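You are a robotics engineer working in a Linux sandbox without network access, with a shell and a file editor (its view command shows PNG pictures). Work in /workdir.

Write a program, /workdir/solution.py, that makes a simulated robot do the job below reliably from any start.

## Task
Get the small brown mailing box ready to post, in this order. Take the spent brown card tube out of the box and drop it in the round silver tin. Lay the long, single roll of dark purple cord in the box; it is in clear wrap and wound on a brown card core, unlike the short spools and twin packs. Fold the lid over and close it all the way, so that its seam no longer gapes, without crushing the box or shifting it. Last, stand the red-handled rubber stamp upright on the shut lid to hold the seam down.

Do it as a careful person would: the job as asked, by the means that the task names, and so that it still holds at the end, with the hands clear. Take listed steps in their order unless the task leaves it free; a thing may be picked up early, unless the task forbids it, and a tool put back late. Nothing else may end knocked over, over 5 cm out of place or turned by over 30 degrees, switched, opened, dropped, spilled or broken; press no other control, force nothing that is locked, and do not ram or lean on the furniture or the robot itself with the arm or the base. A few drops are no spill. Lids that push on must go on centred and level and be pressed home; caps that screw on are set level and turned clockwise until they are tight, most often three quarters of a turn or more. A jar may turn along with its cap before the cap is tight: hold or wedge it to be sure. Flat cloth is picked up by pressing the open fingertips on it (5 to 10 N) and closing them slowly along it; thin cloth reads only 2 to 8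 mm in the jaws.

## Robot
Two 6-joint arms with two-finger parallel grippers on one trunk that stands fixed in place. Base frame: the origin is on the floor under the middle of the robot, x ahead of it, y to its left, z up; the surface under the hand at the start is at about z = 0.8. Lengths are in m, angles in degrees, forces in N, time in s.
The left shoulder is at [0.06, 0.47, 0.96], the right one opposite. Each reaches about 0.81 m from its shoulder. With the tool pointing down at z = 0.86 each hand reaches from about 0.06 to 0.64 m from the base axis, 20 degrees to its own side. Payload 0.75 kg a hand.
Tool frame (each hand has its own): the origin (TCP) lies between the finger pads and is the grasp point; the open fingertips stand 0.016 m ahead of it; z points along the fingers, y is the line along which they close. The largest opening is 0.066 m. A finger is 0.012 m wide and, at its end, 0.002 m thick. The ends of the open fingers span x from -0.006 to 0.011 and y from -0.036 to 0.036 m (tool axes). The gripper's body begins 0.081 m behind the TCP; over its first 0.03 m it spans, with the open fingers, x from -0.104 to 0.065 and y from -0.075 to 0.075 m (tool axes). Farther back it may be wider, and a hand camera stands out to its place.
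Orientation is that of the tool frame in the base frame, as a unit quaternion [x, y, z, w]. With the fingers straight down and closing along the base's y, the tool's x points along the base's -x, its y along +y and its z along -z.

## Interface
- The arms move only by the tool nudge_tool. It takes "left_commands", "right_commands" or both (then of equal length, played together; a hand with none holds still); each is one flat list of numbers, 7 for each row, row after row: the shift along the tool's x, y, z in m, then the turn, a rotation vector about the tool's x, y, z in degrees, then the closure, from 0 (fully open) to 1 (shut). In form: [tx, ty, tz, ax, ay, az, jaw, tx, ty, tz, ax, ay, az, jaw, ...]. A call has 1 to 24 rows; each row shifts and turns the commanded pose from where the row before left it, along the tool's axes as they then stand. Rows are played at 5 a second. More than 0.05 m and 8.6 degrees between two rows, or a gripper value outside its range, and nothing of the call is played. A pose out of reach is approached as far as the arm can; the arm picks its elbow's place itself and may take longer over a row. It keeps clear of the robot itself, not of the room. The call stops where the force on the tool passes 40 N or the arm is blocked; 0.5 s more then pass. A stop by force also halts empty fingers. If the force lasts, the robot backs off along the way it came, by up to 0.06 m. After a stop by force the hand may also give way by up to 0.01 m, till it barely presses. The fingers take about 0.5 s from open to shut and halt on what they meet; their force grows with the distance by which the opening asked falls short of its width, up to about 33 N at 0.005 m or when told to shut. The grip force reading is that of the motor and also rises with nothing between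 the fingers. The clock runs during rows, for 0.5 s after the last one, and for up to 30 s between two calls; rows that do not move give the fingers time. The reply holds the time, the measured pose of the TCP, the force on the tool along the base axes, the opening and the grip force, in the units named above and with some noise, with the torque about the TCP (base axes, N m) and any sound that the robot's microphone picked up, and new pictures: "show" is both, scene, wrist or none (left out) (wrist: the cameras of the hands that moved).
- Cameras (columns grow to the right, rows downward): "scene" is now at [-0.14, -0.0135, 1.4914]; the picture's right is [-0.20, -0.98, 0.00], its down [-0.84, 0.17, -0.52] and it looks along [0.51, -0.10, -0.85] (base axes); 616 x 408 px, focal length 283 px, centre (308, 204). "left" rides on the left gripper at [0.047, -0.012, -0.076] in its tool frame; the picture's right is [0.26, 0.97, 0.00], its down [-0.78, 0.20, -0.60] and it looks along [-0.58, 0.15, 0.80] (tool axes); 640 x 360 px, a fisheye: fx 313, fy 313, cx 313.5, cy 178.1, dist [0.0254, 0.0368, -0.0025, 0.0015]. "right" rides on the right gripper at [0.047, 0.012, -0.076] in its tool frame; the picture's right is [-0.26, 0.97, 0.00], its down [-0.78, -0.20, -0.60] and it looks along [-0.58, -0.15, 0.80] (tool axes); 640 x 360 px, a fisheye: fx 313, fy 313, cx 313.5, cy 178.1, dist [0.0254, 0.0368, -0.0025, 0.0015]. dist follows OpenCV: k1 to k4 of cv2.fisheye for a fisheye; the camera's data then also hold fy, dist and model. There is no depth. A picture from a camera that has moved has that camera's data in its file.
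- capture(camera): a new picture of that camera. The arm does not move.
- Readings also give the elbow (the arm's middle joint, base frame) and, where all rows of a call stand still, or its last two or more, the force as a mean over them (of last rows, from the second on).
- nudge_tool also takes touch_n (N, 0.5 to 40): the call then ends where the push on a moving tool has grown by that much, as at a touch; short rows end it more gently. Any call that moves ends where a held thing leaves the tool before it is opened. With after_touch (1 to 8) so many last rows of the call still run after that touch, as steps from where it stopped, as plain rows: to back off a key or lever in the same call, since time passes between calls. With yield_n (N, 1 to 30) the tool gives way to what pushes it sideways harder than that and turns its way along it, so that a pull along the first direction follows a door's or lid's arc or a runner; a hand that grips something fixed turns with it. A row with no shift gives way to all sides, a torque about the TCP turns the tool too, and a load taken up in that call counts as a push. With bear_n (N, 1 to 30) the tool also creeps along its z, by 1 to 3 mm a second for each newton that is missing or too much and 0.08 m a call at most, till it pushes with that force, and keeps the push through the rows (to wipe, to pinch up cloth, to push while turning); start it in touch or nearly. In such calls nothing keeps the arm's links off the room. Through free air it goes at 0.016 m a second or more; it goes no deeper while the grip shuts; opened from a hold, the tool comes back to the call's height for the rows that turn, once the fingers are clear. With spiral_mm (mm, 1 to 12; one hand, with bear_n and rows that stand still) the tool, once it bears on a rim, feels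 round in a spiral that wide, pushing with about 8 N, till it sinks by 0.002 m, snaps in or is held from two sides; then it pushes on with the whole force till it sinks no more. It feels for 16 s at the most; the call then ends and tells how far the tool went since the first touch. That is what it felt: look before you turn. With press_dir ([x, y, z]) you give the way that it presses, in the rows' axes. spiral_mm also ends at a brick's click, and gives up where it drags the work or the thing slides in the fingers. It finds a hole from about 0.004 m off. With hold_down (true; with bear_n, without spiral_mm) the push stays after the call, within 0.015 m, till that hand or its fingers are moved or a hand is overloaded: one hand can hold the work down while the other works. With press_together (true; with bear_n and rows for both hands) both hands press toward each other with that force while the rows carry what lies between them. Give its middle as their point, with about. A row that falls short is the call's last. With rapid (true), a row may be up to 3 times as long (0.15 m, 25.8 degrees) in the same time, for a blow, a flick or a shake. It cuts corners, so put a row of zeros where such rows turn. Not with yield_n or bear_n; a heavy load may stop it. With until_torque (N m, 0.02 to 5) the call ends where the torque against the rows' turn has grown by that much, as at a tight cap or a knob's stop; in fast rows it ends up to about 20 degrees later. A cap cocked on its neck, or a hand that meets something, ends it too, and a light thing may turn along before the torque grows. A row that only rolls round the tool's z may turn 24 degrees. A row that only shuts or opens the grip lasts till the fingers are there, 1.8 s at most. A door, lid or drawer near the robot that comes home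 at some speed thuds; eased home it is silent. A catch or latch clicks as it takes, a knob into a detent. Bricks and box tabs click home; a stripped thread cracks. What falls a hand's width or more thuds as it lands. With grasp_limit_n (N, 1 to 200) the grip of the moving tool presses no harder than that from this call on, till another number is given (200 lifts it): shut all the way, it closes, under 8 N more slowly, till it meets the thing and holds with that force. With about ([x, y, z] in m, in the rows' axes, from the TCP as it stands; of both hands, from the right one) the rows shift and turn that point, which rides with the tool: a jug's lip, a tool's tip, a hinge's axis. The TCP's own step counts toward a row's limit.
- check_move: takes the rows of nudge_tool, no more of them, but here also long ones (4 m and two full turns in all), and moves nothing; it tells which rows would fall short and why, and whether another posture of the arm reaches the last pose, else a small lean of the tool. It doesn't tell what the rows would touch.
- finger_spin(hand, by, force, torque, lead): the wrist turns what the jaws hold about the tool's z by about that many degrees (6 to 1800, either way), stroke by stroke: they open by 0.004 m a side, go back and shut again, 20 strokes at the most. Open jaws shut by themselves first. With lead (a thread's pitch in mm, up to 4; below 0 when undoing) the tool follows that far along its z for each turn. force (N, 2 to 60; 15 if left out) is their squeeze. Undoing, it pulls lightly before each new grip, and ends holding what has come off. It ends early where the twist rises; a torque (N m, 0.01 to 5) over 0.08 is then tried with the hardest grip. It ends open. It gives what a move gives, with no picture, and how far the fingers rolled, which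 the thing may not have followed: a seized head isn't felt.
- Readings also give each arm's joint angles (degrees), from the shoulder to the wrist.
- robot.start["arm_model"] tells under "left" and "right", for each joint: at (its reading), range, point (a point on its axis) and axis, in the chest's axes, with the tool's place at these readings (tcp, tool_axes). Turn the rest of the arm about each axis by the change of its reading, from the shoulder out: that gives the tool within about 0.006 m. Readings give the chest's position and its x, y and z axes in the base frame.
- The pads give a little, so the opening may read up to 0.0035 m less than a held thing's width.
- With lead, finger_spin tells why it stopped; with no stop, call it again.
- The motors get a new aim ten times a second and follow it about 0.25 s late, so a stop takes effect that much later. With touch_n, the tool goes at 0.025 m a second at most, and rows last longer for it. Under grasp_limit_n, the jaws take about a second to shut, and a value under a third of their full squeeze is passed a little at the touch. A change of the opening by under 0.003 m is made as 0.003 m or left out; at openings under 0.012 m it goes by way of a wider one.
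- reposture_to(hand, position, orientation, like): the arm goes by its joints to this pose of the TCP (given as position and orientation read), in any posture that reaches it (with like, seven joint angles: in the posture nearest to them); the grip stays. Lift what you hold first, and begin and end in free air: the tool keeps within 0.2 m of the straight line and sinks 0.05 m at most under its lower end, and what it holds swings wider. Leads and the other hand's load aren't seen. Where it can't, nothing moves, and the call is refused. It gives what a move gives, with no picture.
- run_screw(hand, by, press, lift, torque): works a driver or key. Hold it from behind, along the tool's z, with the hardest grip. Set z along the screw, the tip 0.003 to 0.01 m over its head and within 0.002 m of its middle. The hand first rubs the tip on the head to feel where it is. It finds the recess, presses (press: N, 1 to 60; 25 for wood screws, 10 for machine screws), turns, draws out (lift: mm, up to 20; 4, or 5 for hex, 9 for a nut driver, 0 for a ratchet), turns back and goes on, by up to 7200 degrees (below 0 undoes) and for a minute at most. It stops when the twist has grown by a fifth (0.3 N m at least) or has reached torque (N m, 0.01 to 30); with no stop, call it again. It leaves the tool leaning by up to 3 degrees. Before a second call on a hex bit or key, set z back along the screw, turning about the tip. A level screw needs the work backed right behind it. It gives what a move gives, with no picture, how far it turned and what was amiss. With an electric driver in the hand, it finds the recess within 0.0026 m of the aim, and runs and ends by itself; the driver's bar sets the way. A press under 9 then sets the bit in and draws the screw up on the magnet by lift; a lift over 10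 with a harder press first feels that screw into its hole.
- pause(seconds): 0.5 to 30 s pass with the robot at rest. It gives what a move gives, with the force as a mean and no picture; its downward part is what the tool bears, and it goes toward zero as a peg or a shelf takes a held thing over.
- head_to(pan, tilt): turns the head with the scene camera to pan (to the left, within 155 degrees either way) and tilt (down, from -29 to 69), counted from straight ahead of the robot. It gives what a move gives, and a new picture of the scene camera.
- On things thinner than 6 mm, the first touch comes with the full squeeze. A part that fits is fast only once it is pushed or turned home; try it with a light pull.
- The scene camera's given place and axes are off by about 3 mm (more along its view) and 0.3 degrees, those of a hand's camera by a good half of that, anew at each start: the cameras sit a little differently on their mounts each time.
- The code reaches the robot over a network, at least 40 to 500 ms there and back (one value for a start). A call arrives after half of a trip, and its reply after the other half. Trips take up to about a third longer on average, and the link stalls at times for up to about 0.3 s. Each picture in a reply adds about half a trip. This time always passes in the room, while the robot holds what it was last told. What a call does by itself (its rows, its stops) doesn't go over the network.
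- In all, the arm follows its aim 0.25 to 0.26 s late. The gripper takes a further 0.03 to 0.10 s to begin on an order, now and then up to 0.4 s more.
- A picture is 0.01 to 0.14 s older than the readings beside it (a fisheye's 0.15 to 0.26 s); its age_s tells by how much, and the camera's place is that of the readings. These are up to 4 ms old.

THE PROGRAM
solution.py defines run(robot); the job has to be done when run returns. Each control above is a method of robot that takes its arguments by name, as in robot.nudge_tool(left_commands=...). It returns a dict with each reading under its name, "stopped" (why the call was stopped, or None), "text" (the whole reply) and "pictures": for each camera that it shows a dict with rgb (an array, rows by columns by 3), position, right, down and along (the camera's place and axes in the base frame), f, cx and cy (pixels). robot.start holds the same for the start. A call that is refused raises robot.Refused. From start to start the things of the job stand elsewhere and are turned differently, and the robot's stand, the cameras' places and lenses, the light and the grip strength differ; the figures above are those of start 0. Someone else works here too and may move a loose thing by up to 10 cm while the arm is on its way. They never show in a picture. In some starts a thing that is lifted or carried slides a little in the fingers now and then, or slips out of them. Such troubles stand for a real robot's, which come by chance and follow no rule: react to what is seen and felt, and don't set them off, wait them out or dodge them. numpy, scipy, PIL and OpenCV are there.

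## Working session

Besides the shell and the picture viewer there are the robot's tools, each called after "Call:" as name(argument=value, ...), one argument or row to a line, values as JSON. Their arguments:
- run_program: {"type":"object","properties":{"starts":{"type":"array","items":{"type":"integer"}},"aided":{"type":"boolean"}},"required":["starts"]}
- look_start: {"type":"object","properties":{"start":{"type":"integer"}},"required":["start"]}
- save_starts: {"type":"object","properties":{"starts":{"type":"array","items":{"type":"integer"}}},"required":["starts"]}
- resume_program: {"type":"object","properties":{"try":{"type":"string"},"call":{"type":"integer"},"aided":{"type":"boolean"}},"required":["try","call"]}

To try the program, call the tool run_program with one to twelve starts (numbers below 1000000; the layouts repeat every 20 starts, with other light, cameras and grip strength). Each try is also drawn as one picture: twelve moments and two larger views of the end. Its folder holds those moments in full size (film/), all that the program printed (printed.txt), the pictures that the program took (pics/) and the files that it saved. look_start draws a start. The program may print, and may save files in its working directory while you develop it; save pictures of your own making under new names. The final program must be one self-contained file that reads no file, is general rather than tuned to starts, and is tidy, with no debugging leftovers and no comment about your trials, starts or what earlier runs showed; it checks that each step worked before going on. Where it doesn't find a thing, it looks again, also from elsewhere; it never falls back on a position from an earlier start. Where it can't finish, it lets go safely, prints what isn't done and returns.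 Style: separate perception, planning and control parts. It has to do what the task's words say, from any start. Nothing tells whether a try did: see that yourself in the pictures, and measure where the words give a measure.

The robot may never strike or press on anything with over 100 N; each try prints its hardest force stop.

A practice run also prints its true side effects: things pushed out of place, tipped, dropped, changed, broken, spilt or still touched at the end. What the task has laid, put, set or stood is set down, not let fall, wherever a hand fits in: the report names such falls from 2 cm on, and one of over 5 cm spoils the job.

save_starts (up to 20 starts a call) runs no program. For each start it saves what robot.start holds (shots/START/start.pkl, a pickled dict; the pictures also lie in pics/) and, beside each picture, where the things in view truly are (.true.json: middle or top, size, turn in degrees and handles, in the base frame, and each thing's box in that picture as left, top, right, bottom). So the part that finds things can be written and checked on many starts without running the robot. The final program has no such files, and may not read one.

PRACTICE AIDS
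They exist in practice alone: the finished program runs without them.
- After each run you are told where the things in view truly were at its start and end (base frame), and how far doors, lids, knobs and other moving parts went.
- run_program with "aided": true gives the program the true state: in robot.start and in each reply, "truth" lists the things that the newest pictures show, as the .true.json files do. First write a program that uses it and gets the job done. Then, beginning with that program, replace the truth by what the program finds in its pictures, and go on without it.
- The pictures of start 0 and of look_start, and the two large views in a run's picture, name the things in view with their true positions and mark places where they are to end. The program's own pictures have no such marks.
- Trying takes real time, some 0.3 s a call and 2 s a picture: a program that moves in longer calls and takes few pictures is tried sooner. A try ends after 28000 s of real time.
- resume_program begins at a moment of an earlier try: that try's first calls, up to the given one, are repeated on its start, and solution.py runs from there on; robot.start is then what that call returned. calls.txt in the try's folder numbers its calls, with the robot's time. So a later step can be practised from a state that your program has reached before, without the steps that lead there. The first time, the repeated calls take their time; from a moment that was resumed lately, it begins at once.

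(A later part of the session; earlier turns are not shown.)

Call:
run_program(
  starts=[22,23,25,30,35,37],
  aided=true,
)

```text
start 22: the program ran to its end; ended at 271 s after 91 calls; force stops 0; side effects: none; picture: runs/017_start22/film.png
truly, at the start (base frame, m): scrap tin top [0.303, -0.207, 0.804], turned -32.0 degrees; wrapped purple cone middle [0.444, 0.176, 0.815], turned -90.0 degrees; mailing box lid middle [0.318, 0.0, 0.901], turned to 110.0 degrees (shut 0.0, open 115.0); rubber stamp middle [0.41, -0.277, 0.839], turned -136.0 degrees; mailing box top top [0.314, 0.0, 0.905], turned 90.0 degrees; scrap tin middle [0.303, -0.207, 0.825], turned -32.0 degrees; kraft mailing box middle [0.39, 0.0, 0.821], turned 90.0 degrees; whale-fall blue cord spool middle [0.603, 0.089, 0.922], turned -90.0 degrees; prussian blue cord spool middle [0.603, 0.118, 0.922], turned -90.0 degrees; jade blue cord spool middle [0.603, 0.059, 0.922], turned -90.0 degrees; iceland blue cord spool middle [0.603, 0.148, 0.922], turned -90.0 degrees; kraft sample tray middle [0.62, 0.08, 0.944], turned -90.0 degrees; moonlight blue cord spool middle [0.632, 0.088, 0.956], turned -90.0 degrees; wave blue cord spool middle [0.632, 0.118, 0.956], turned -90.0 degrees; wrapped dusky rose spool middle [0.549, 0.158, 0.815], turned -17.0 degrees; sea blue cord spool middle [0.632, 0.147, 0.956], turned -90.0 degrees
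truly, at the end (base frame, m): spent card core middle [0.3, -0.209, 0.825], turned -151.0 degrees; scrap tin top [0.303, -0.207, 0.804], turned -32.0 degrees; mailing box top [0.391, 0.0, 0.804], turned 90.0 degrees; mailing box lid middle [0.4, 0.0, 0.842], turned to -0.0 degrees (shut 0.0, open 115.0); rubber stamp middle [0.407, 0.0, 0.883], turned -106.0 degrees; mailing box top top [0.406, 0.0, 0.844], turned 90.0 degrees; sponge middle [0.32, -0.6, 0.816]; scrap tin middle [0.303, -0.207, 0.825], turned -32.0 degrees; spray bottle trigger middle [0.388, -0.807, 1.025], turned to -0.0 degrees (shut 0.0, open 20.0); wrapped ivory spool middle [0.554, 0.444, 0.814], turned 46.0 degrees; wrapped coral spool middle [0.538, 0.336, 0.814], turned 72.0 degrees; red cord sample sachet middle [0.55, -0.565, 0.801], turned -86.0 degrees; wrapped lilac spool middle [0.527, 0.292, 0.814], turned 174.0 degrees; blue cord cone middle [0.605, 0.5, 0.862], turned -90.0 degrees; green cord sample sachet middle [0.54, -0.645, 0.801], turned -96.0 degrees; blossom twin pack middle [0.585, 0.389, 0.814], turned -52.0 degrees
truly, parts that move: mailing box lid turns from 0 (shut) to 115 (open) degrees: 110 at the start, -0 to 110.1 on the way, -0 at the end; bench scale tare button slides from 0 (shut) to 2 (open) mm: -0 at the start, -0 to -0 on the way, -0 at the end; spray bottle trigger turns from 0 (shut) to 20 (open) degrees: -0 at the start, -0 to -0 on the way, -0 at the end
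The box is ready to post.

start 23: the program ran to its end; ended at 215 s after 84 calls; force stops 0; side effects: none; picture: runs/017_start23/film.png
truly, at the start (base frame, m): spent card core middle [0.39, 0.0, 0.825], turned -90.0 degrees; scrap tin top [0.453, -0.295, 0.804], turned -90.0 degrees; wrapped purple cone middle [0.444, 0.176, 0.815], turned -90.0 degrees; mailing box top [0.39, 0.0, 0.804], turned 90.0 degrees; mailing box lid middle [0.318, 0.0, 0.901], turned to 110.0 degrees (shut 0.0, open 115.0); rubber stamp middle [0.333, -0.304, 0.839], turned 86.0 degrees; mailing box top top [0.314, 0.0, 0.905], turned 90.0 degrees; kraft mailing box middle [0.39, 0.0, 0.821], turned 90.0 degrees; scrap tin middle [0.453, -0.295, 0.825], turned -90.0 degrees; whale-fall blue cord spool middle [0.603, 0.089, 0.922], turned -90.0 degrees; jade blue cord spool middle [0.603, 0.059, 0.922], turned -90.0 degrees; prussian blue cord spool middle [0.603, 0.118, 0.922], turned -90.0 degrees; iceland blue cord spool middle [0.603, 0.148, 0.922], turned -90.0 degrees; kraft sample tray middle [0.62, 0.08, 0.944], turned -90.0 degrees; moonlight blue cord spool middle [0.632, 0.088, 0.956], turned -90.0 degrees; wave blue cord spool middle [0.632, 0.118, 0.956], turned -90.0 degrees
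truly, at the end (base frame, m): spent card core middle [0.447, -0.298, 0.825], turned 179.0 degrees; scrap tin top [0.453, -0.295, 0.804], turned -91.0 degrees; wrapped purple cone middle [0.375, -0.008, 0.818], turned -178.0 degrees; mailing box top [0.391, 0.0, 0.804], turned 91.0 degrees; mailing box lid middle [0.401, 0.0, 0.842], turned to -0.0 degrees (shut 0.0, open 115.0); rubber stamp middle [0.411, 0.003, 0.883], turned 117.0 degrees; mailing box top top [0.406, 0.0, 0.844], turned 91.0 degrees; sponge middle [0.32, -0.6, 0.816]; scrap tin middle [0.453, -0.295, 0.825], turned -91.0 degrees; wrapped ivory spool middle [0.554, 0.444, 0.814], turned 46.0 degrees; wrapped coral spool middle [0.538, 0.336, 0.814], turned 72.0 degrees; wrapped lilac spool middle [0.527, 0.292, 0.814], turned 174.0 degrees; red cord sample sachet middle [0.55, -0.565, 0.801], turned -86.0 degrees; blue cord cone middle [0.605, 0.5, 0.862], turned -90.0 degrees; blossom twin pack middle [0.585, 0.389, 0.814], turned -52.0 degrees; green cord sample sachet middle [0.54, -0.645, 0.801], turned -96.0 degrees
truly, parts that move: mailing box lid turns from 0 (shut) to 115 (open) degrees: 110 at the start, -0 to 110.1 on the way, -0 at the end; bench scale tare button slides from 0 (shut) to 2 (open) mm: -0 at the start, -0 to -0 on the way, -0 at the end; spray bottle trigger turns from 0 (shut) to 20 (open) degrees: -0 at the start, -0 to -0 on the way, -0 at the end
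The box is ready to post.

start 25: the program ran to its end; ended at 250 s after 87 calls; force stops 0; side effects: pack cone was dropped, not set down; picture: runs/017_start25/film.png
truly, at the start (base frame, m): spent card core middle [0.39, 0.1, 0.825], turned -90.0 degrees; scrap tin top [0.412, -0.088, 0.804], turned -139.0 degrees; wrapped purple cone middle [0.444, 0.276, 0.815], turned -90.0 degrees; mailing box top [0.39, 0.1, 0.804], turned 90.0 degrees; mailing box lid middle [0.318, 0.1, 0.901], turned to 110.0 degrees (shut 0.0, open 115.0); rubber stamp middle [0.3, -0.183, 0.839], turned 72.0 degrees; mailing box top top [0.314, 0.1, 0.905], turned 90.0 degrees; scrap tin middle [0.412, -0.088, 0.825], turned -139.0 degrees; iceland blue cord spool middle [0.603, 0.248, 0.922], turned -90.0 degrees; prussian blue cord spool middle [0.603, 0.218, 0.922], turned -90.0 degrees; kraft mailing box middle [0.39, 0.1, 0.821], turned 90.0 degrees; whale-fall blue cord spool middle [0.603, 0.189, 0.922], turned -90.0 degrees; sea blue cord spool middle [0.632, 0.247, 0.956], turned -90.0 degrees; wave blue cord spool middle [0.632, 0.218, 0.956], turned -90.0 degrees; jade blue cord spool middle [0.603, 0.159, 0.922], turned -90.0 degrees; moonlight blue cord spool middle [0.632, 0.188, 0.956], turned -90.0 degrees
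truly, at the end (base frame, m): spent card core middle [0.41, -0.088, 0.825], turned -73.0 degrees; scrap tin top [0.412, -0.088, 0.804], turned -139.0 degrees; wrapped purple cone middle [0.43, 0.152, 0.818], turned 85.0 degrees; mailing box top [0.383, 0.07, 0.804], turned 82.0 degrees; mailing box lid middle [0.312, 0.08, 0.901], turned to 110.3 degrees (shut 0.0, open 115.0); rubber stamp middle [0.3, -0.183, 0.839], turned 72.0 degrees; mailing box top top [0.308, 0.081, 0.905], turned 82.0 degrees; sponge middle [0.32, -0.5, 0.816]; spray bottle middle [0.42, -0.725, 0.935], turned -30.0 degrees; wrapped lilac spool middle [0.527, 0.391, 0.814], turned 174.0 degrees; wrapped coral spool middle [0.538, 0.436, 0.814], turned 72.0 degrees; red cord sample sachet middle [0.55, -0.465, 0.801], turned -86.0 degrees; green cord sample sachet middle [0.54, -0.545, 0.801], turned -96.0 degrees; wrapped ivory spool middle [0.554, 0.543, 0.814], turned 46.0 degrees; empty bobbin middle [0.535, 0.645, 0.822], turned 110.0 degrees; blossom twin pack middle [0.585, 0.489, 0.814], turned -52.0 degrees
truly, parts that move: mailing box lid turns from 0 (shut) to 115 (open) degrees: 110 at the start, 110 to 110.3 on the way, 110.3 at the end; bench scale tare button slides from 0 (shut) to 2 (open) mm: -0 at the start, -0 to -0 on the way, -0 at the end; spray bottle trigger turns from 0 (shut) to 20 (open) degrees: -0 at the start, -0 to -0 on the way, -0 at the end
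! 75 stopped in row 17 (left hand): the held thing left the tool; the commanded pose is now the measured one ['heard: thud']
Stopped: no hand can get at the roll of cord.
Not done: lay the roll of cord in the box; close the lid; stand the stamp on the lid.

start 30: the program ran to its end; ended at 261 s after 95 calls; force stops 0; side effects: none; picture: runs/017_start30/film.png
truly, at the start (base frame, m): spent card core middle [0.39, 0.1, 0.825], turned -90.0 degrees; scrap tin top [0.442, -0.182, 0.804], turned 84.0 degrees; wrapped purple cone middle [0.444, 0.276, 0.815], turned -90.0 degrees; mailing box top [0.39, 0.1, 0.804], turned 90.0 degrees; mailing box lid middle [0.318, 0.1, 0.901], turned to 110.0 degrees (shut 0.0, open 115.0); rubber stamp middle [0.381, -0.069, 0.839], turned 18.0 degrees; mailing box top top [0.314, 0.1, 0.905], turned 90.0 degrees; kraft mailing box middle [0.39, 0.1, 0.821], turned 90.0 degrees; prussian blue cord spool middle [0.603, 0.218, 0.922], turned -90.0 degrees; iceland blue cord spool middle [0.603, 0.248, 0.922], turned -90.0 degrees; whale-fall blue cord spool middle [0.603, 0.189, 0.922], turned -90.0 degrees; jade blue cord spool middle [0.603, 0.159, 0.922], turned -90.0 degrees; wave blue cord spool middle [0.632, 0.218, 0.956], turned -90.0 degrees; sea blue cord spool middle [0.632, 0.247, 0.956], turned -90.0 degrees; moonlight blue cord spool middle [0.632, 0.188, 0.956], turned -90.0 degrees; kraft sample tray middle [0.62, 0.18, 0.944], turned -90.0 degrees
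truly, at the end (base frame, m): spent card core middle [0.447, -0.176, 0.815], turned 135.0 degrees; mailing box lid middle [0.401, 0.099, 0.842], turned to -0.0 degrees (shut 0.0, open 115.0); rubber stamp middle [0.409, 0.098, 0.883], turned 33.0 degrees; mailing box top top [0.407, 0.099, 0.844], turned 90.0 degrees; sponge middle [0.32, -0.5, 0.816]; spray bottle trigger middle [0.388, -0.707, 1.025], turned to -0.0 degrees (shut 0.0, open 20.0); spray bottle middle [0.42, -0.725, 0.935], turned -30.0 degrees; wrapped lilac spool middle [0.527, 0.391, 0.814], turned 174.0 degrees; wrapped coral spool middle [0.538, 0.436, 0.814], turned 72.0 degrees; red cord sample sachet middle [0.55, -0.465, 0.801], turned -86.0 degrees; green cord sample sachet middle [0.54, -0.545, 0.801], turned -96.0 degrees; scrap tin middle [0.442, -0.182, 0.825], turned 84.0 degrees; wrapped ivory spool middle [0.554, 0.543, 0.814], turned 46.0 degrees; blossom twin pack middle [0.585, 0.489, 0.814], turned -52.0 degrees; yellow cord sample sachet middle [0.55, -0.625, 0.801], turned -81.0 degrees
truly, parts that move: mailing box lid turns from 0 (shut) to 115 (open) degrees: 110 at the start, -0 to 110.1 on the way, -0 at the end; bench scale tare button slides from 0 (shut) to 2 (open) mm: -0 at the start, -0 to -0 on the way, -0 at the end; spray bottle trigger turns from 0 (shut) to 20 (open) degrees: -0 at the start, -0 to -0 on the way, -0 at the end
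! 39 stopped in row 4 (left hand): the held thing left the tool; the commanded pose is now the measured one []
! 67 None ['heard: thud']
The box is ready to post.

start 35: the program ran to its end; ended at 235 s after 90 calls; force stops 0; side effects: none; picture: runs/017_start35/film.png
truly, at the start (base frame, m): spent card core middle [0.39, 0.05, 0.825], turned -90.0 degrees; scrap tin top [0.296, -0.128, 0.804], turned -77.0 degrees; wrapped purple cone middle [0.444, 0.226, 0.815], turned -90.0 degrees; mailing box top [0.39, 0.05, 0.804], turned 90.0 degrees; mailing box lid middle [0.318, 0.05, 0.901], turned to 110.0 degrees (shut 0.0, open 115.0); rubber stamp middle [0.394, -0.27, 0.839], turned 16.0 degrees; mailing box top top [0.314, 0.05, 0.905], turned 90.0 degrees; scrap tin middle [0.296, -0.128, 0.825], turned -77.0 degrees; kraft mailing box middle [0.39, 0.05, 0.821], turned 90.0 degrees; jade blue cord spool middle [0.603, 0.109, 0.922], turned -90.0 degrees; whale-fall blue cord spool middle [0.603, 0.139, 0.922], turned -90.0 degrees; prussian blue cord spool middle [0.603, 0.168, 0.922], turned -90.0 degrees; iceland blue cord spool middle [0.603, 0.198, 0.922], turned -90.0 degrees; moonlight blue cord spool middle [0.632, 0.138, 0.956], turned -90.0 degrees; kraft sample tray middle [0.62, 0.13, 0.944], turned -90.0 degrees; wave blue cord spool middle [0.632, 0.168, 0.956], turned -90.0 degrees
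truly, at the end (base frame, m): spent card core middle [0.299, -0.133, 0.825], turned -104.0 degrees; scrap tin top [0.296, -0.128, 0.804], turned -77.0 degrees; mailing box lid middle [0.401, 0.05, 0.842], turned to -0.0 degrees (shut 0.0, open 115.0); rubber stamp middle [0.413, 0.057, 0.883], turned 63.0 degrees; mailing box top top [0.406, 0.05, 0.844], turned 90.0 degrees; sponge middle [0.32, -0.55, 0.816]; spray bottle trigger middle [0.388, -0.757, 1.025], turned to -0.0 degrees (shut 0.0, open 20.0); scrap tin middle [0.296, -0.128, 0.825], turned -77.0 degrees; wrapped coral spool middle [0.538, 0.386, 0.814], turned 72.0 degrees; wrapped lilac spool middle [0.527, 0.342, 0.814], turned 174.0 degrees; red cord sample sachet middle [0.55, -0.515, 0.801], turned -86.0 degrees; wrapped ivory spool middle [0.554, 0.494, 0.814], turned 46.0 degrees; empty bobbin middle [0.535, 0.595, 0.822], turned 110.0 degrees; spray bottle middle [0.42, -0.775, 0.935], turned -30.0 degrees; green cord sample sachet middle [0.54, -0.595, 0.801], turned -96.0 degrees; empty bobbin middle [0.525, 0.64, 0.822], turned 70.0 degrees
truly, parts that move: mailing box lid turns from 0 (shut) to 115 (open) degrees: 110 at the start, -0 to 110.2 on the way, -0 at the end; bench scale tare button slides from 0 (shut) to 2 (open) mm: -0 at the start, -0 to -0 on the way, -0 at the end; spray bottle trigger turns from 0 (shut) to 20 (open) degrees: -0 at the start, -0 to -0 on the way, -0 at the end; printer power switch turns from -12 (shut) to 12 (open) degrees: -12 at the start, -12 to -12 on the way, -12 at the end
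! 63 None ['heard: thud']
The box is ready to post.

start 37: the program ran to its end; ended at 199 s after 80 calls; force stops 0; side effects: none; picture: runs/017_start37/film.png
truly, at the start (base frame, m): spent card core middle [0.39, 0.05, 0.825], turned -90.0 degrees; scrap tin top [0.417, -0.159, 0.804], turned 1.0 degrees; wrapped purple cone middle [0.444, 0.226, 0.815], turned -90.0 degrees; mailing box top [0.39, 0.05, 0.804], turned 90.0 degrees; mailing box lid middle [0.318, 0.05, 0.901], turned to 110.0 degrees (shut 0.0, open 115.0); rubber stamp middle [0.346, -0.078, 0.839], turned 81.0 degrees; mailing box top top [0.314, 0.05, 0.905], turned 90.0 degrees; scrap tin middle [0.417, -0.159, 0.825], turned 1.0 degrees; kraft mailing box middle [0.39, 0.05, 0.821], turned 90.0 degrees; prussian blue cord spool middle [0.603, 0.168, 0.922], turned -90.0 degrees; whale-fall blue cord spool middle [0.603, 0.139, 0.922], turned -90.0 degrees; iceland blue cord spool middle [0.603, 0.198, 0.922], turned -90.0 degrees; jade blue cord spool middle [0.603, 0.109, 0.922], turned -90.0 degrees; wave blue cord spool middle [0.632, 0.168, 0.956], turned -90.0 degrees; moonlight blue cord spool middle [0.632, 0.138, 0.956], turned -90.0 degrees; kraft sample tray middle [0.62, 0.13, 0.944], turned -90.0 degrees
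truly, at the end (base frame, m): spent card core middle [0.422, -0.152, 0.826], turned 179.0 degrees; mailing box top [0.391, 0.049, 0.804], turned 90.0 degrees; mailing box lid middle [0.4, 0.049, 0.842], turned to -0.0 degrees (shut 0.0, open 115.0); rubber stamp middle [0.41, 0.048, 0.883], turned 96.0 degrees; mailing box top top [0.406, 0.049, 0.844], turned 90.0 degrees; sponge middle [0.32, -0.55, 0.816]; spray bottle trigger middle [0.388, -0.757, 1.025], turned to -0.0 degrees (shut 0.0, open 20.0); wrapped coral spool middle [0.538, 0.386, 0.814], turned 72.0 degrees; wrapped lilac spool middle [0.527, 0.341, 0.814], turned 174.0 degrees; wrapped ivory spool middle [0.554, 0.493, 0.814], turned 46.0 degrees; red cord sample sachet middle [0.55, -0.515, 0.801], turned -86.0 degrees; spray bottle middle [0.42, -0.775, 0.935], turned -30.0 degrees; scrap tin middle [0.417, -0.159, 0.825], turned 1.0 degrees; empty bobbin middle [0.525, 0.64, 0.822], turned 70.0 degrees; green cord sample sachet middle [0.54, -0.595, 0.801], turned -96.0 degrees; blossom twin pack middle [0.585, 0.439, 0.814], turned -52.0 degrees
truly, parts that move: mailing box lid turns from 0 (shut) to 115 (open) degrees: 110 at the start, -0 to 110.1 on the way, -0 at the end; bench scale tare button slides from 0 (shut) to 2 (open) mm: -0 at the start, -0 to -0 on the way, -0 at the end; spray bottle trigger turns from 0 (shut) to 20 (open) degrees: -0 at the start, -0 to -0 on the way, -0 at the end
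The box is ready to post.
```

```bash
cd /workdir; wc -l src/*; cat src/00_head.py src/10_things.py src/20_see.py
```

```text
  107 src/00_head.py
  233 src/10_things.py
  254 src/20_see.py
   96 src/30_find.py
  307 src/40_plan.py
  137 src/50_control.py
  333 src/60_job.py
 1467 total
"""Pack a mailing box: card tube into the tin, cord roll into the box, lid shut, stamp on top.

Perception fits the outlines of the things' shapes to the pictures, which also gives the error
of each hand's pose readings. Planning picks poses and routes that are in reach and clear of the
things. Control plays them on the soft arms. The job ties these together and checks every step.
Lengths are in metres and angles in degrees; a pose is a pair (position, rotation matrix).
"""
import copy
import functools
import itertools
from collections import namedtuple

import cv2
import numpy as np
from scipy.optimize import least_squares
from scipy.spatial.transform import Rotation

# ======================================================================== geometry

TABLE = 0.8
WORK_AREA = np.array([[0.17, -0.55], [0.6, 0.55]])
UP = np.array([0.0, 0.0, 1.0])


def rotation(vector):
    return cv2.Rodrigues(np.radians(vector, dtype=float))[0]


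def turn(axes, angles):
    """Turns about the named axes, each as the turns before it have left it."""
    return functools.reduce(np.matmul, [rotation([angle * (axis == name) for name in "XYZ"])
                                        for axis, angle in zip(axes, angles)])


def rotation_vector(matrix):
    return Rotation.from_matrix(matrix).as_rotvec(degrees=True)


def unit(vectors):
    return vectors / (np.linalg.norm(vectors, axis=-1, keepdims=True) + 1e-12)


def bearing(vector):
    return np.degrees(np.arctan2(vector[1], vector[0]))


def swing(start, end):
    """The least rotation that takes one direction to another, or an array of such."""
    angle = np.arccos((start * end).sum(-1, keepdims=True).clip(-1, 1))
    return Rotation.from_rotvec(unit(np.cross(start, end)) * angle).as_matrix()


def degrees_between(axes, other):
    return np.linalg.norm(rotation_vector(axes.T @ other))


def attitude(yaw, lean=0.0, side=0.0):
    """Tool axes with the fingers down, then tipped ahead by lean and to the left by side."""
    return turn("ZYX", [yaw, -lean, side]) @ np.diag([-1.0, 1.0, -1.0])


def moved(pose, shift):
    return pose[0] + shift, pose[1]


def placed(pose, points):
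    return pose[0] + np.asarray(points) @ pose[1].T


def inverse(pose):
    return -pose[0] @ pose[1], pose[1].T


def chained(outer, inner):
    """The pose of what has the inner pose in the frame of the outer one."""
    return placed(outer, inner[0]), outer[1] @ inner[1]


def between(start, end, step, degrees):
    """Poses on the straight way to end, at most step and degrees apart; start is left out."""
    shift, twist = end[0] - start[0], rotation_vector(start[1].T @ end[1])
    count = int(max(1, np.ceil(np.linalg.norm(shift) / step), np.ceil(np.linalg.norm(twist) / degrees)))
    return [(start[0] + shift * k / count, start[1] @ rotation(twist * k / count)) for k in range(1, count + 1)]


def cuboid(xs, ys, zs):
    return np.array(list(itertools.product(xs, ys, zs)), float)


def edge_points(corners, count):
    """Points on the lines between all pairs of corners."""
    return np.concatenate([np.linspace(a, b, count) for a, b in itertools.combinations(corners, 2)])


def grid(reach, step):
    """Offsets on a square grid, up to reach from its middle."""
    line = np.arange(-(reach // step), reach // step + 1) * step
    points = np.stack(np.meshgrid(line, line), -1).reshape(-1, 2)
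    return points[np.linalg.norm(points, axis=1) <= reach + step / 2]


def lathe(profile, count=32):
    """Points of a body of revolution about z, from (radius, height) pairs."""
    angles = np.linspace(0, 2 * np.pi, count, endpoint=False)
    return np.array([[r * np.cos(a), r * np.sin(a), z] for r, z in profile for a in angles])


# ======================================================================== the things

# A tone is a weighted sum of the logarithms of red, green and blue. It is higher inside a part
# than around it, by about 1 across a clear edge, whatever the exposure and the colour cast.
KRAFT = np.array([0.6, 0.0, -1.0]) / 0.3
DEEP_BROWN = np.array([0.75, 0.0, -1.0]) / 0.3
RED = np.array([1.0, -1.0, 0.0]) / 0.7
DARK = np.array([-1.0, -1.0, -1.0]) / 2.0
DARK_PURPLE = np.array([-0.72, -0.72, 0.65]) / 0.45
BLUE = np.array([0.0, -1.0, 1.0]) / 0.33
MAGENTA = np.array([1.0, -2.0, 1.0]) / 0.33
STEEL = np.array([-1.0, 0.0, 0.85]) / 0.25
SHADE = np.array([-1.0, -1.0, -1.0]) / 0.7

# A convex part: its corner points, its tone, and the thing's other parts that hide its outline.
# A flat one shows only from the side that it faces.
Part = namedtuple("Part", "points tone hidden_by faces", defaults=((), None))
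# A cuboid between two opposite corners, which are given in the frame of its pose.
Block = namedtuple("Block", "pose low high")


def lying(height, yaws, spin=0.0, dip=0.0):
    """Stances with the thing's z level or dipping, one for each yaw."""
    return [(height, turn("ZYZ", [yaw, 90 + dip, spin])) for yaw in yaws]


class Thing:
    """A known shape. Its state is its position and a rotation vector that is added to its axes;
    spread tells how far off each of these numbers may be."""

    NAME, PARTS = "", ()
    STANCES = ()          # the ways in which it can rest: the height of its origin, and its axes
    STEP = 0.004          # the spacing of the places at which it is looked for
    HUES = ()             # tones that its first part must show against what lies around it
    GRAIN = 0.0           # finer detail than this only disturbs the fit of its outline

    def __init__(self, position=np.zeros(3), axes=np.eye(3)):
        self.state, self.axes = np.r_[position, 0.0, 0.0, 0.0], axes
        self.spread = np.zeros(6)

    def at(self, position, axes):
        """A copy in another pose."""
        other = copy.deepcopy(self)
        other.state[:6], other.axes = np.r_[position, 0.0, 0.0, 0.0], axes
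        return other

    def pose(self, state=None):
        state = self.state if state is None else state
        return state[:3].copy(), rotation(state[3:6]) @ self.axes

    def corners(self, state=None):
        pose = self.pose(state)
        return [placed(pose, part.points) for part in self.PARTS]

    def middle(self):
        corners = np.concatenate(self.corners())
        return (corners.min(0) + corners.max(0)) / 2

    def blocks(self):
        """Blocks that hold all of the thing's matter."""
        return [Block(self.pose(), part.points.min(0), part.points.max(0)) for part in self.PARTS
                if part.faces is None]


class Box(Thing):
    """Its x runs from the hinge to the seam; the lid's angle is a seventh number of its state."""

    NAME, STEP = "mailing box", 0.008
    DEPTH, WIDTH, HEIGHT, FLOOR, WALL = 0.104, 0.14, 0.042, 0.004, 0.003
    HINGE = np.array([-DEPTH / 2, 0.0, HEIGHT + 0.001])
    PARTS = (Part(cuboid((-DEPTH / 2, DEPTH / 2), (-WIDTH / 2, WIDTH / 2), (0, HEIGHT)), KRAFT, (1, 2)),
             Part(cuboid((0, 0.1075), (-WIDTH / 2, WIDTH / 2), (-0.001, 0.001)), KRAFT, (0, 2)),
             Part(cuboid((0.1055, 0.1075), (-0.059, 0.059), (-0.02, 0)), KRAFT, (0, 1)))
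    STANCES = [(0.0, turn("Z", [yaw])) for yaw in range(-84, 85, 12)]

    def __init__(self, position=np.zeros(3), axes=np.eye(3), angle=110.0):
        super().__init__(position, axes)
        self.state, self.spread = np.r_[self.state, angle], np.zeros(7)

    @property
    def angle(self):
        return self.state[6]

    def opened(self, angle):
        return Box(*self.pose(), angle)

    def lid(self, state=None):
        """The lid's frame: at the hinge, x along the lid and z out of its top."""
        state = self.state if state is None else state
        return chained(self.pose(state), (self.HINGE, rotation([0, -state[6], 0])))

    def corners(self, state=None):
        frames = self.pose(state), self.lid(state), self.lid(state)
        return [placed(frame, part.points) for frame, part in zip(frames, self.PARTS)]

    def middle(self):
        return placed(self.pose(), UP * self.HEIGHT / 2)

    def inset(self, points):
        """How far inside the walls the points lie, seen from above."""
        local = abs(placed(inverse(self.pose()), points))
        return np.minimum(self.DEPTH / 2 - local[..., 0], self.WIDTH / 2 - local[..., 1]) - self.WALL

    def blocks(self):
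        x, y, z, wall = self.DEPTH / 2, self.WIDTH / 2, self.HEIGHT, self.WALL
        walls = [((-x, -y, 0), (wall - x, y, z)), ((x - wall, -y, 0), (x, y, z)),
                 ((-x, -y, 0), (x, wall - y, z)), ((-x, y - wall, 0), (x, y, z))]
        return ([Block(self.pose(), *ends) for ends in walls]
                + [Block(self.lid(), part.points.min(0), part.points.max(0)) for part in self.PARTS[1:]])


class Tin(Thing):
    NAME, RADIUS, HEIGHT, FLOOR = "tin", 0.036, 0.05, 0.004
    PARTS = (Part(lathe([(RADIUS - 0.001, HEIGHT)]), STEEL),
             Part(lathe([(RADIUS, 0), (RADIUS, HEIGHT)]), SHADE))
    STANCES = [(0.0, np.eye(3))]

    def inset(self, points):
        return self.RADIUS - 0.002 - np.linalg.norm(points[..., :2] - self.state[:2], axis=-1)

    def blocks(self):
        return [Block((self.state[:3], turn("Z", [angle])), (self.RADIUS - 0.002, -0.01, 0),
                      (self.RADIUS, 0.01, self.HEIGHT)) for angle in range(0, 360, 30)]


class Portable(Thing):
    """A thing that is round about its z where the fingers take it."""

    OPENING = 0.066       # of the fingers as they come to it
    SQUEEZE = 0.0         # in newtons
    WIDTH = 0.0           # what the opening reads with it in the fingers
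    WIDTHS = (0.0, 0.0)   # and the least and the most that it may read
    SLACK = 0.012         # how much the fingers open to let go of it
    SKEW = 4.0            # how far the fingers may have to turn it as they close
    SHALLOWS = (0, 0.006, 0.011)      # how far short of its handle the fingers may take it
    LEAN = -10            # of the hand that looks for it on the bench
    PITCHES = (0, -15, 15, -35, 35)   # turns in the fingers that are tried when it is looked at there

    def handle(self):
        """Where to take it, in its own frame."""
        return np.zeros(3)

    def stops(self):
        """Stances in which it may be put down on the way: its first one, and its present one turned round."""
        position, axes = self.pose()
        height = position[2] - np.concatenate(self.corners())[:, 2].min()
        return self.STANCES[:1] + [(height, turn("Z", [yaw]) @ axes) for yaw in (0, 70, -70) if abs(axes[2, 2]) < 0.5]


class Tube(Portable):
    NAME, RADIUS, LENGTH = "card tube", 0.0115, 0.042
    PARTS = (Part(lathe([(RADIUS, -LENGTH / 2), (RADIUS, LENGTH / 2)]), DEEP_BROWN),
             Part(lathe([(RADIUS - 0.002, LENGTH / 2)]), SHADE, faces=UP),
             Part(lathe([(RADIUS - 0.002, -LENGTH / 2)]), SHADE, faces=-UP))
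    STANCES = [(LENGTH / 2, np.eye(3))] + lying(RADIUS, range(0, 180, 20))
    OPENING, SQUEEZE, WIDTH, WIDTHS = 0.038, 6.0, 0.023, (0.012, 0.03)

    @property
    def SKEW(self):
        return 4.0 + 21.0 * abs(self.pose()[1][2, 2])

    def handle(self):
        return UP * 0.012 * self.pose()[1][2, 2]


class Roll(Portable):
    NAME, RADIUS, LENGTH, GRAIN = "roll of cord", 0.0152, 0.086, 0.0014
    PARTS = (Part(lathe([(0.011, -LENGTH / 2), (RADIUS, -0.037), (RADIUS, 0.037), (0.011, LENGTH / 2)]),
                  DARK_PURPLE),)
    HUES = (BLUE, MAGENTA)
    STANCES = lying(RADIUS, range(0, 180, 12))
    WRAP = np.array([0.018, 0.018, 0.054])
    SQUEEZE, WIDTH, WIDTHS, SLACK = 12.0, 0.043, (0.02, 0.052), 0.007
    SHALLOWS = (0.006,)
    PITCHES = ()          # from so close, the glare on the wrap hides its ends

    def blocks(self):
        return [Block(self.pose(), -self.WRAP, self.WRAP)]


class Stamp(Portable):
    NAME = "stamp"
    PARTS = (Part(lathe([(0.0065, 0.0395), (0.0136, 0.062), (0.0137, 0.065), (0.0101, 0.0764), (0.004, 0.078)]),
                  RED, (1,)),
             Part(lathe([(0.0087, 0.024), (0.0085, 0.03), (0.0065, 0.0395)]), RED, (0,)),
             Part(cuboid((-0.0145, 0.0145), (-0.03, 0.03), (0.002, 0.0235)), DARK, (0, 1)))
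    HUES = (RED * 1.5,)
    STANCES = ([(0.0, turn("Z", [yaw])) for yaw in range(0, 180, 15)]
               + lying(0.0145, range(0, 360, 15)) + lying(0.032, range(0, 360, 15), 90, 12))
    SQUEEZE, WIDTH, WIDTHS, SLACK, LEAN = 20.0, 0.026, (0.008, 0.033), 0.032, 15

    def handle(self):
        return UP * 0.063


class Bench(dict):
    """The things, each under its class, as they were last seen."""

    # The top, which a fingertip may come close to, and the back of the bench with its stock.
    FIXTURES = [Block((np.zeros(3), np.eye(3)), (-1, -1, 0), (1, 1, TABLE - 0.008)),
                Block((np.zeros(3), np.eye(3)), (0.565, -1, TABLE + 0.06), (1, 1, TABLE + 0.22))]

    def others(self, *kinds):
        return [thing for kind, thing in self.items() if kind not in kinds]

    def blocks(self, *left_out):
        return self.FIXTURES + [block for thing in self.others(*left_out) for block in thing.blocks()]

    def holder(self, point):
        """The kind of container that the point is in or over, if any."""
        return next((kind for kind in (Tin, Box) if self[kind].inset(point) > -0.005), None)

    def admits(self, thing):
        """Whether the thing could be where it is without passing through a wall."""
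        for container in self.others(type(thing), Tube, Roll, Stamp):
            points = np.concatenate(thing.corners())
            insets = container.inset(points[points[:, 2] < TABLE + container.HEIGHT - 0.005])
            if len(insets) and insets.min() < -0.005 and insets.max() > 0.004:
                return False
        return True

    def floor(self, points, kind):
        """The height at which a thing of that kind would come to rest under each point."""
        heights = np.full(np.shape(points)[:-1], TABLE)
        if issubclass(kind, Portable):
            if Box in self:
                top = Box.FLOOR if self[Box].angle > 30 else Box.HEIGHT + 0.002
                heights = np.where(self[Box].inset(points) > 0, TABLE + top, heights)
            if Tin in self:
                heights = np.where(self[Tin].inset(points) > 0, TABLE + Tin.FLOOR, heights)
        return heights


# ======================================================================== perception

BLADE = np.array([[x, y, z] for x, thick, z in ((-0.002, 0.002, 0.017), (0.007, 0.002, 0.017),
                                                (-0.012, 0.022, -0.06), (0.023, 0.022, -0.04)) for y in (0, thick)])
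ROOT = cuboid((-0.006, 0.028), (0, 0.023), (-0.08, -0.046))


def finger_points(width):
    """Points all over each convex piece of the two fingers, in the tool frame."""
    return [(edge_points(corners, 5) + [0, width / 2, 0]) * [1, sign, 1]
            for corners in (BLADE, ROOT) for sign in (1, -1)]


def screened(eye, points, blocks):
    """Whether one of the blocks stands between the eye and each point."""
    hidden = np.zeros(len(points), bool)
    for pose, low, high in blocks:
        start, rays = placed(inverse(pose), eye), (points - eye) @ pose[1] + 1e-12
        near, far = (low - start) / rays, (high - start) / rays
        enter, leave = np.minimum(near, far).max(1), np.maximum(near, far).min(1)
        hidden |= (0 < enter) & (enter < leave) & (enter < 0.98)
    return hidden


class View:
    """A picture, its camera, and the blocks that hide things in it.

    error (a rotation vector and a shift) has to be added to the camera's given pose; spread
    tells how far off each of its numbers may be.
    """

    def __init__(self, picture):
        self.colour = cv2.GaussianBlur(picture["rgb"].astype(np.float32), (0, 0), 0.7)
        self.logs = np.log(self.colour + 8)
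        self.axes = Rotation.from_matrix(np.array([picture[k] for k in ("right", "down", "along")]).T).as_matrix()
        self.position = np.array(picture["position"], float)
        self.focal, self.centre = picture["f"], np.array([picture["cx"], picture["cy"]]) - 0.5
        self.fisheye = picture.get("dist")
        self.error, self.spread, self.screens = np.zeros(6), np.zeros(6), []
        self.open = np.zeros(self.logs.shape[:2], np.uint8)
        self.open[3:-3, 3:-3] = 1

    def camera(self, error=None):
        error = self.error if error is None else error
        return self.position + error[3:], rotation(error[:3]) @ self.axes

    def doubts(self, error):
        """What speaks against an error beyond its spread, as residuals."""
        return []

    def project(self, points, error=None):
        position, axes = self.camera(error)
        local = (points - position) @ axes
        if self.fisheye is None:
            return self.centre + self.focal * local[..., :2] / np.maximum(local[..., 2:], 1e-3)
        radius = np.linalg.norm(local[..., :2], axis=-1, keepdims=True) + 1e-12
        angle = np.arctan2(radius, local[..., 2:])
        bend = 1 + sum(k * np.minimum(angle, 1.5) ** (2 * i + 2) for i, k in enumerate(self.fisheye))
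        return self.centre + self.focal * angle * bend * local[..., :2] / radius

    def suited_to(self, thing, others=()):
        """A copy that is no finer than the thing's grain, and in which the others hide what is behind them."""
        view = copy.copy(self)
        view.screens = [block for other in others for block in other.blocks()]
        scale = np.linalg.norm(thing.middle() - self.camera()[0]) / max(self.focal * thing.GRAIN, 1e-9)
        if scale < 1:
            colour, unhidden = (cv2.resize(image.astype(np.float32), None, None, scale, scale, cv2.INTER_AREA)
                                for image in (self.colour, self.open))
            view.colour, view.open = cv2.GaussianBlur(colour, (0, 0), 0.7), np.uint8(unhidden > 0.99)
            view.logs = np.log(view.colour + 8)
            view.focal, view.centre = self.focal * scale, (self.centre + 0.5) * scale - 0.5
        return view

    def pixels_per_metre(self, point):
        return self.focal / np.linalg.norm(point - self.camera()[0])

    def hull(self, points):
        return cv2.convexHull(np.round(self.project(points)).clip(-5000, 5000).astype(np.int32))

    def hide(self, points, margin):
        """Leave out the part of the picture that a convex body covers."""
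        cv2.fillConvexPoly(self.open, self.hull(points), 0)
        cv2.polylines(self.open, [self.hull(points)], True, 0, 2 * margin)

    @staticmethod
    def sample(image, pixels):
        """The image's values at an array of pixel places."""
        count = pixels.size // 2
        rows = np.resize(pixels.astype(np.float32), (count // 256 + 1, 256, 2))
        values = cv2.remap(image, rows, None, cv2.INTER_LINEAR, borderMode=cv2.BORDER_REPLICATE)
        return values.reshape(-1, *image.shape[2:])[:count].reshape(pixels.shape[:-1] + image.shape[2:])

    def sees(self, pixels):
        return self.sample(self.open, pixels) > 0


class HandView(View):
    """A picture of a hand's camera; its error is what has to be added to the six joint readings."""

    def __init__(self, picture, kinematics, reading, offsets, width):
        super().__init__(picture)
        self.picture, self.kinematics, self.joints = picture, kinematics, kinematics.joints(reading)
        self.mount = chained(inverse(reading), (self.position, self.axes))
        self.error, self.height = offsets.copy(), reading[0][2]
        for points in finger_points(width):
            self.hide(placed(self.tool(), points), 9)

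    def tool(self, error=None):
        return self.kinematics.pose(self.joints + (self.error if error is None else error))

    def camera(self, error=None):
        return chained(self.tool(error), self.mount)

    def doubts(self, error):
        """A picture tells the hand's height poorly, while its reading is nearly right."""
        return [(self.tool(error)[0][2] - self.height) / 0.002]

    def from_tool(self):
        """The same picture, with the tool's frame in place of the base frame."""
        view = View(self.picture)
        (view.position, view.axes), view.open = self.mount, self.open
        return view


class Outline:
    """Points along a thing's outline in a view, each tied to two corners of its shape."""

    def __init__(self, view, thing, spacing=3.0):
        self.thing = thing
        eye, axes = view.camera()
        corners = thing.corners()
        ahead = unit(unit(np.concatenate(corners) - eye).mean(0))
        across = unit(np.cross(ahead, axes[:, 1]))
        frame = np.array([across, np.cross(ahead, across), ahead]).T

        def flatten(points):
            local = (points - eye) @ frame
            return (local[:, :2] / np.maximum(local[:, 2:], 1e-3) * view.focal).astype(np.float32)

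        flats = [flatten(points) for points in corners]
        hulls = [cv2.convexHull(flat, returnPoints=False).ravel() for flat in flats]
        pieces, offset = [], 0
        for index, (part, points, hull) in enumerate(zip(thing.PARTS, corners, hulls)):
            a, b = hull, np.roll(hull, -1)
            pixels = view.project(points).clip(-1000, 2000)
            ends = np.r_[0, np.cumsum(np.linalg.norm(pixels[b] - pixels[a], axis=1) + 1e-6)]
            count = int(ends[-1] / spacing) + 3
            places = (np.arange(count) + 0.5) * ends[-1] / count
            edge = np.searchsorted(ends, places) - 1
            a, b, along = a[edge], b[edge], (places - ends[edge]) / np.diff(ends)[edge]
            outward = unit(flats[index][b] - flats[index][a])[:, ::-1] * [1, -1]
            flat = flatten(points[a] + along[:, None] * (points[b] - points[a])) + 2 * outward
            shown = np.full(count, part.faces is None or thing.pose()[1] @ part.faces @ ahead < -0.25)
            for other in part.hidden_by:
                ring = flats[other][hulls[other]]
                shown &= [cv2.pointPolygonTest(ring, point, False) < 0 for point in flat.tolist()]
            pieces.append((offset + a[shown], offset + b[shown], along[shown, None], np.full(shown.sum(), index)))
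            offset += len(points)
        self.first, self.second, self.share, self.parts = map(np.concatenate, zip(*pieces))
        self.tones = np.array([part.tone for part in thing.PARTS], np.float32)[self.parts]
        points = self.points()
        self.pixels, self.clear = view.project(points), ~screened(eye, points, view.screens)
        self.normals = unit(view.project(self.points(slide=0.01)) - self.pixels)[:, ::-1] * [1, -1]

    def points(self, state=None, slide=0.0):
        corners = np.concatenate(self.thing.corners(state))
        return corners[self.first] + (self.share + slide) * (corners[self.second] - corners[self.first])

    def scores(self, view, shifts, gap):
        """The mean fall of the tone across the outline, for each shift of it in the picture."""
        pixels = self.pixels + shifts[:, None]
        inner, outer = pixels - gap * self.normals, pixels + gap * self.normals
        falls = np.einsum("snc,nc->sn", view.sample(view.logs, inner) - view.sample(view.logs, outer), self.tones)
        return (np.clip(falls, -0.3, 1) * (view.sees(inner) & view.sees(outer) & self.clear)).mean(1)

    def find_edges(self, view, reach):
        """For each point: how far out along its normal the picture has the edge, and how clearly."""
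        offsets = np.arange(-reach - 3, reach + 3.01, 0.5)
        pixels = self.pixels[:, None] + offsets[:, None] * self.normals[:, None]
        tone = np.einsum("nkc,nc->nk", view.sample(view.logs, pixels), self.tones)
        shown = view.sees(pixels) & self.clear[:, None]
        falls = ((tone[:, :-6] - tone[:, 6:]) * (shown[:, :-6] & shown[:, 6:]))[:, 3:-3]
        best = (np.sqrt(falls.clip(0)) * np.exp(-0.5 * (offsets[6:-6] / (reach + 1)) ** 2)).argmax(1)
        rows = np.arange(len(best))[:, None]
        colour = view.sample(view.colour, pixels)[rows, best[:, None] + np.arange(2, 11)]
        slopes = np.einsum("nkc,nc->nk", np.diff(colour, axis=1), colour[:, -1] - colour[:, 0]).clip(0) ** 2
        middle = (slopes * np.arange(-1.75, 2, 0.5)).sum(1) / (slopes.sum(1) + 1e-9)
        return offsets[best + 6] + middle, falls[rows[:, 0], best].clip(0, 1)


def softened(gaps, softness):
    """Residuals whose squares add up to the Cauchy loss, so that stray edges count for little."""
    return np.sign(gaps) * softness * np.sqrt(np.log1p((gaps / softness) ** 2))


class Fit:
    """Moves a thing and a view's camera, each within its spread, till outline and picture agree."""

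    def __init__(self, view, thing):
        self.view, self.thing = view, thing
        self.priors = np.r_[view.error, thing.state]

    def adjust(self, outline, targets, weights, softness):
        spreads = np.r_[self.view.spread, self.thing.spread]
        free = spreads > 0

        def unpack(numbers):
            values = self.priors.copy()
            values[free] += numbers * spreads[free]
            return values[:6], values[6:]

        def misfit(numbers):
            error, state = unpack(numbers)
            gaps = ((self.view.project(outline.points(state), error) - targets) * outline.normals).sum(1)
            return np.r_[weights * softened(gaps, softness), numbers, self.view.doubts(error)]

        now = (np.r_[self.view.error, self.thing.state] - self.priors)[free] / spreads[free]
        self.view.error, self.thing.state = unpack(least_squares(misfit, now, max_nfev=12).x)

    def slide(self, reach):
        """Slide the whole outline, by up to reach at the thing, to where the picture shows it best."""
        outline = Outline(self.view, self.thing, 5.0)
        reach *= self.view.pixels_per_metre(self.thing.middle())
        step = max(1.0, reach / 12)
        shifts = grid(reach, step)
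        targets = outline.pixels + shifts[outline.scores(self.view, shifts, 1 + step).argmax()]
        self.adjust(outline, targets, 0.3 * self.view.sees(targets), 10.0)

    def refine(self):
        """Pull the outline to the edges within an ever smaller reach; returns its support."""
        widest = np.clip(0.007 * self.view.pixels_per_metre(self.thing.middle()), 3, 10)
        for reach in np.round(np.geomspace(widest, 2, 5)):
            outline = Outline(self.view, self.thing)
            offsets, clearness = outline.find_edges(self.view, reach)
            weights = 2.5 * clearness * (clearness > 0.15) / np.sqrt(max(clearness.sum(), 20) / 20)
            self.adjust(outline, outline.pixels + offsets[:, None] * outline.normals, weights, reach / 4)
        return support(self.view, self.thing)


def support(view, thing, needed=0.35):
    """The share of the visible outline that has an edge, with no part outweighing the others.

    At least the needed share of the outline counts as visible.
    """
    outline = Outline(view, thing)
    shown = view.sees(outline.pixels) & outline.clear
    slack = np.clip(0.0008 * view.pixels_per_metre(thing.middle()), 1.5, 3)
    offsets, clearness = outline.find_edges(view, int(slack) + 1)
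    counts = np.bincount(outline.parts)[outline.parts]
    weights = np.minimum(1, 0.25 * len(counts) / counts)
    met = (clearness > 0.25) & (abs(offsets) < slack) & shown
    return weights @ met / max(weights @ shown, needed * weights.sum())
```

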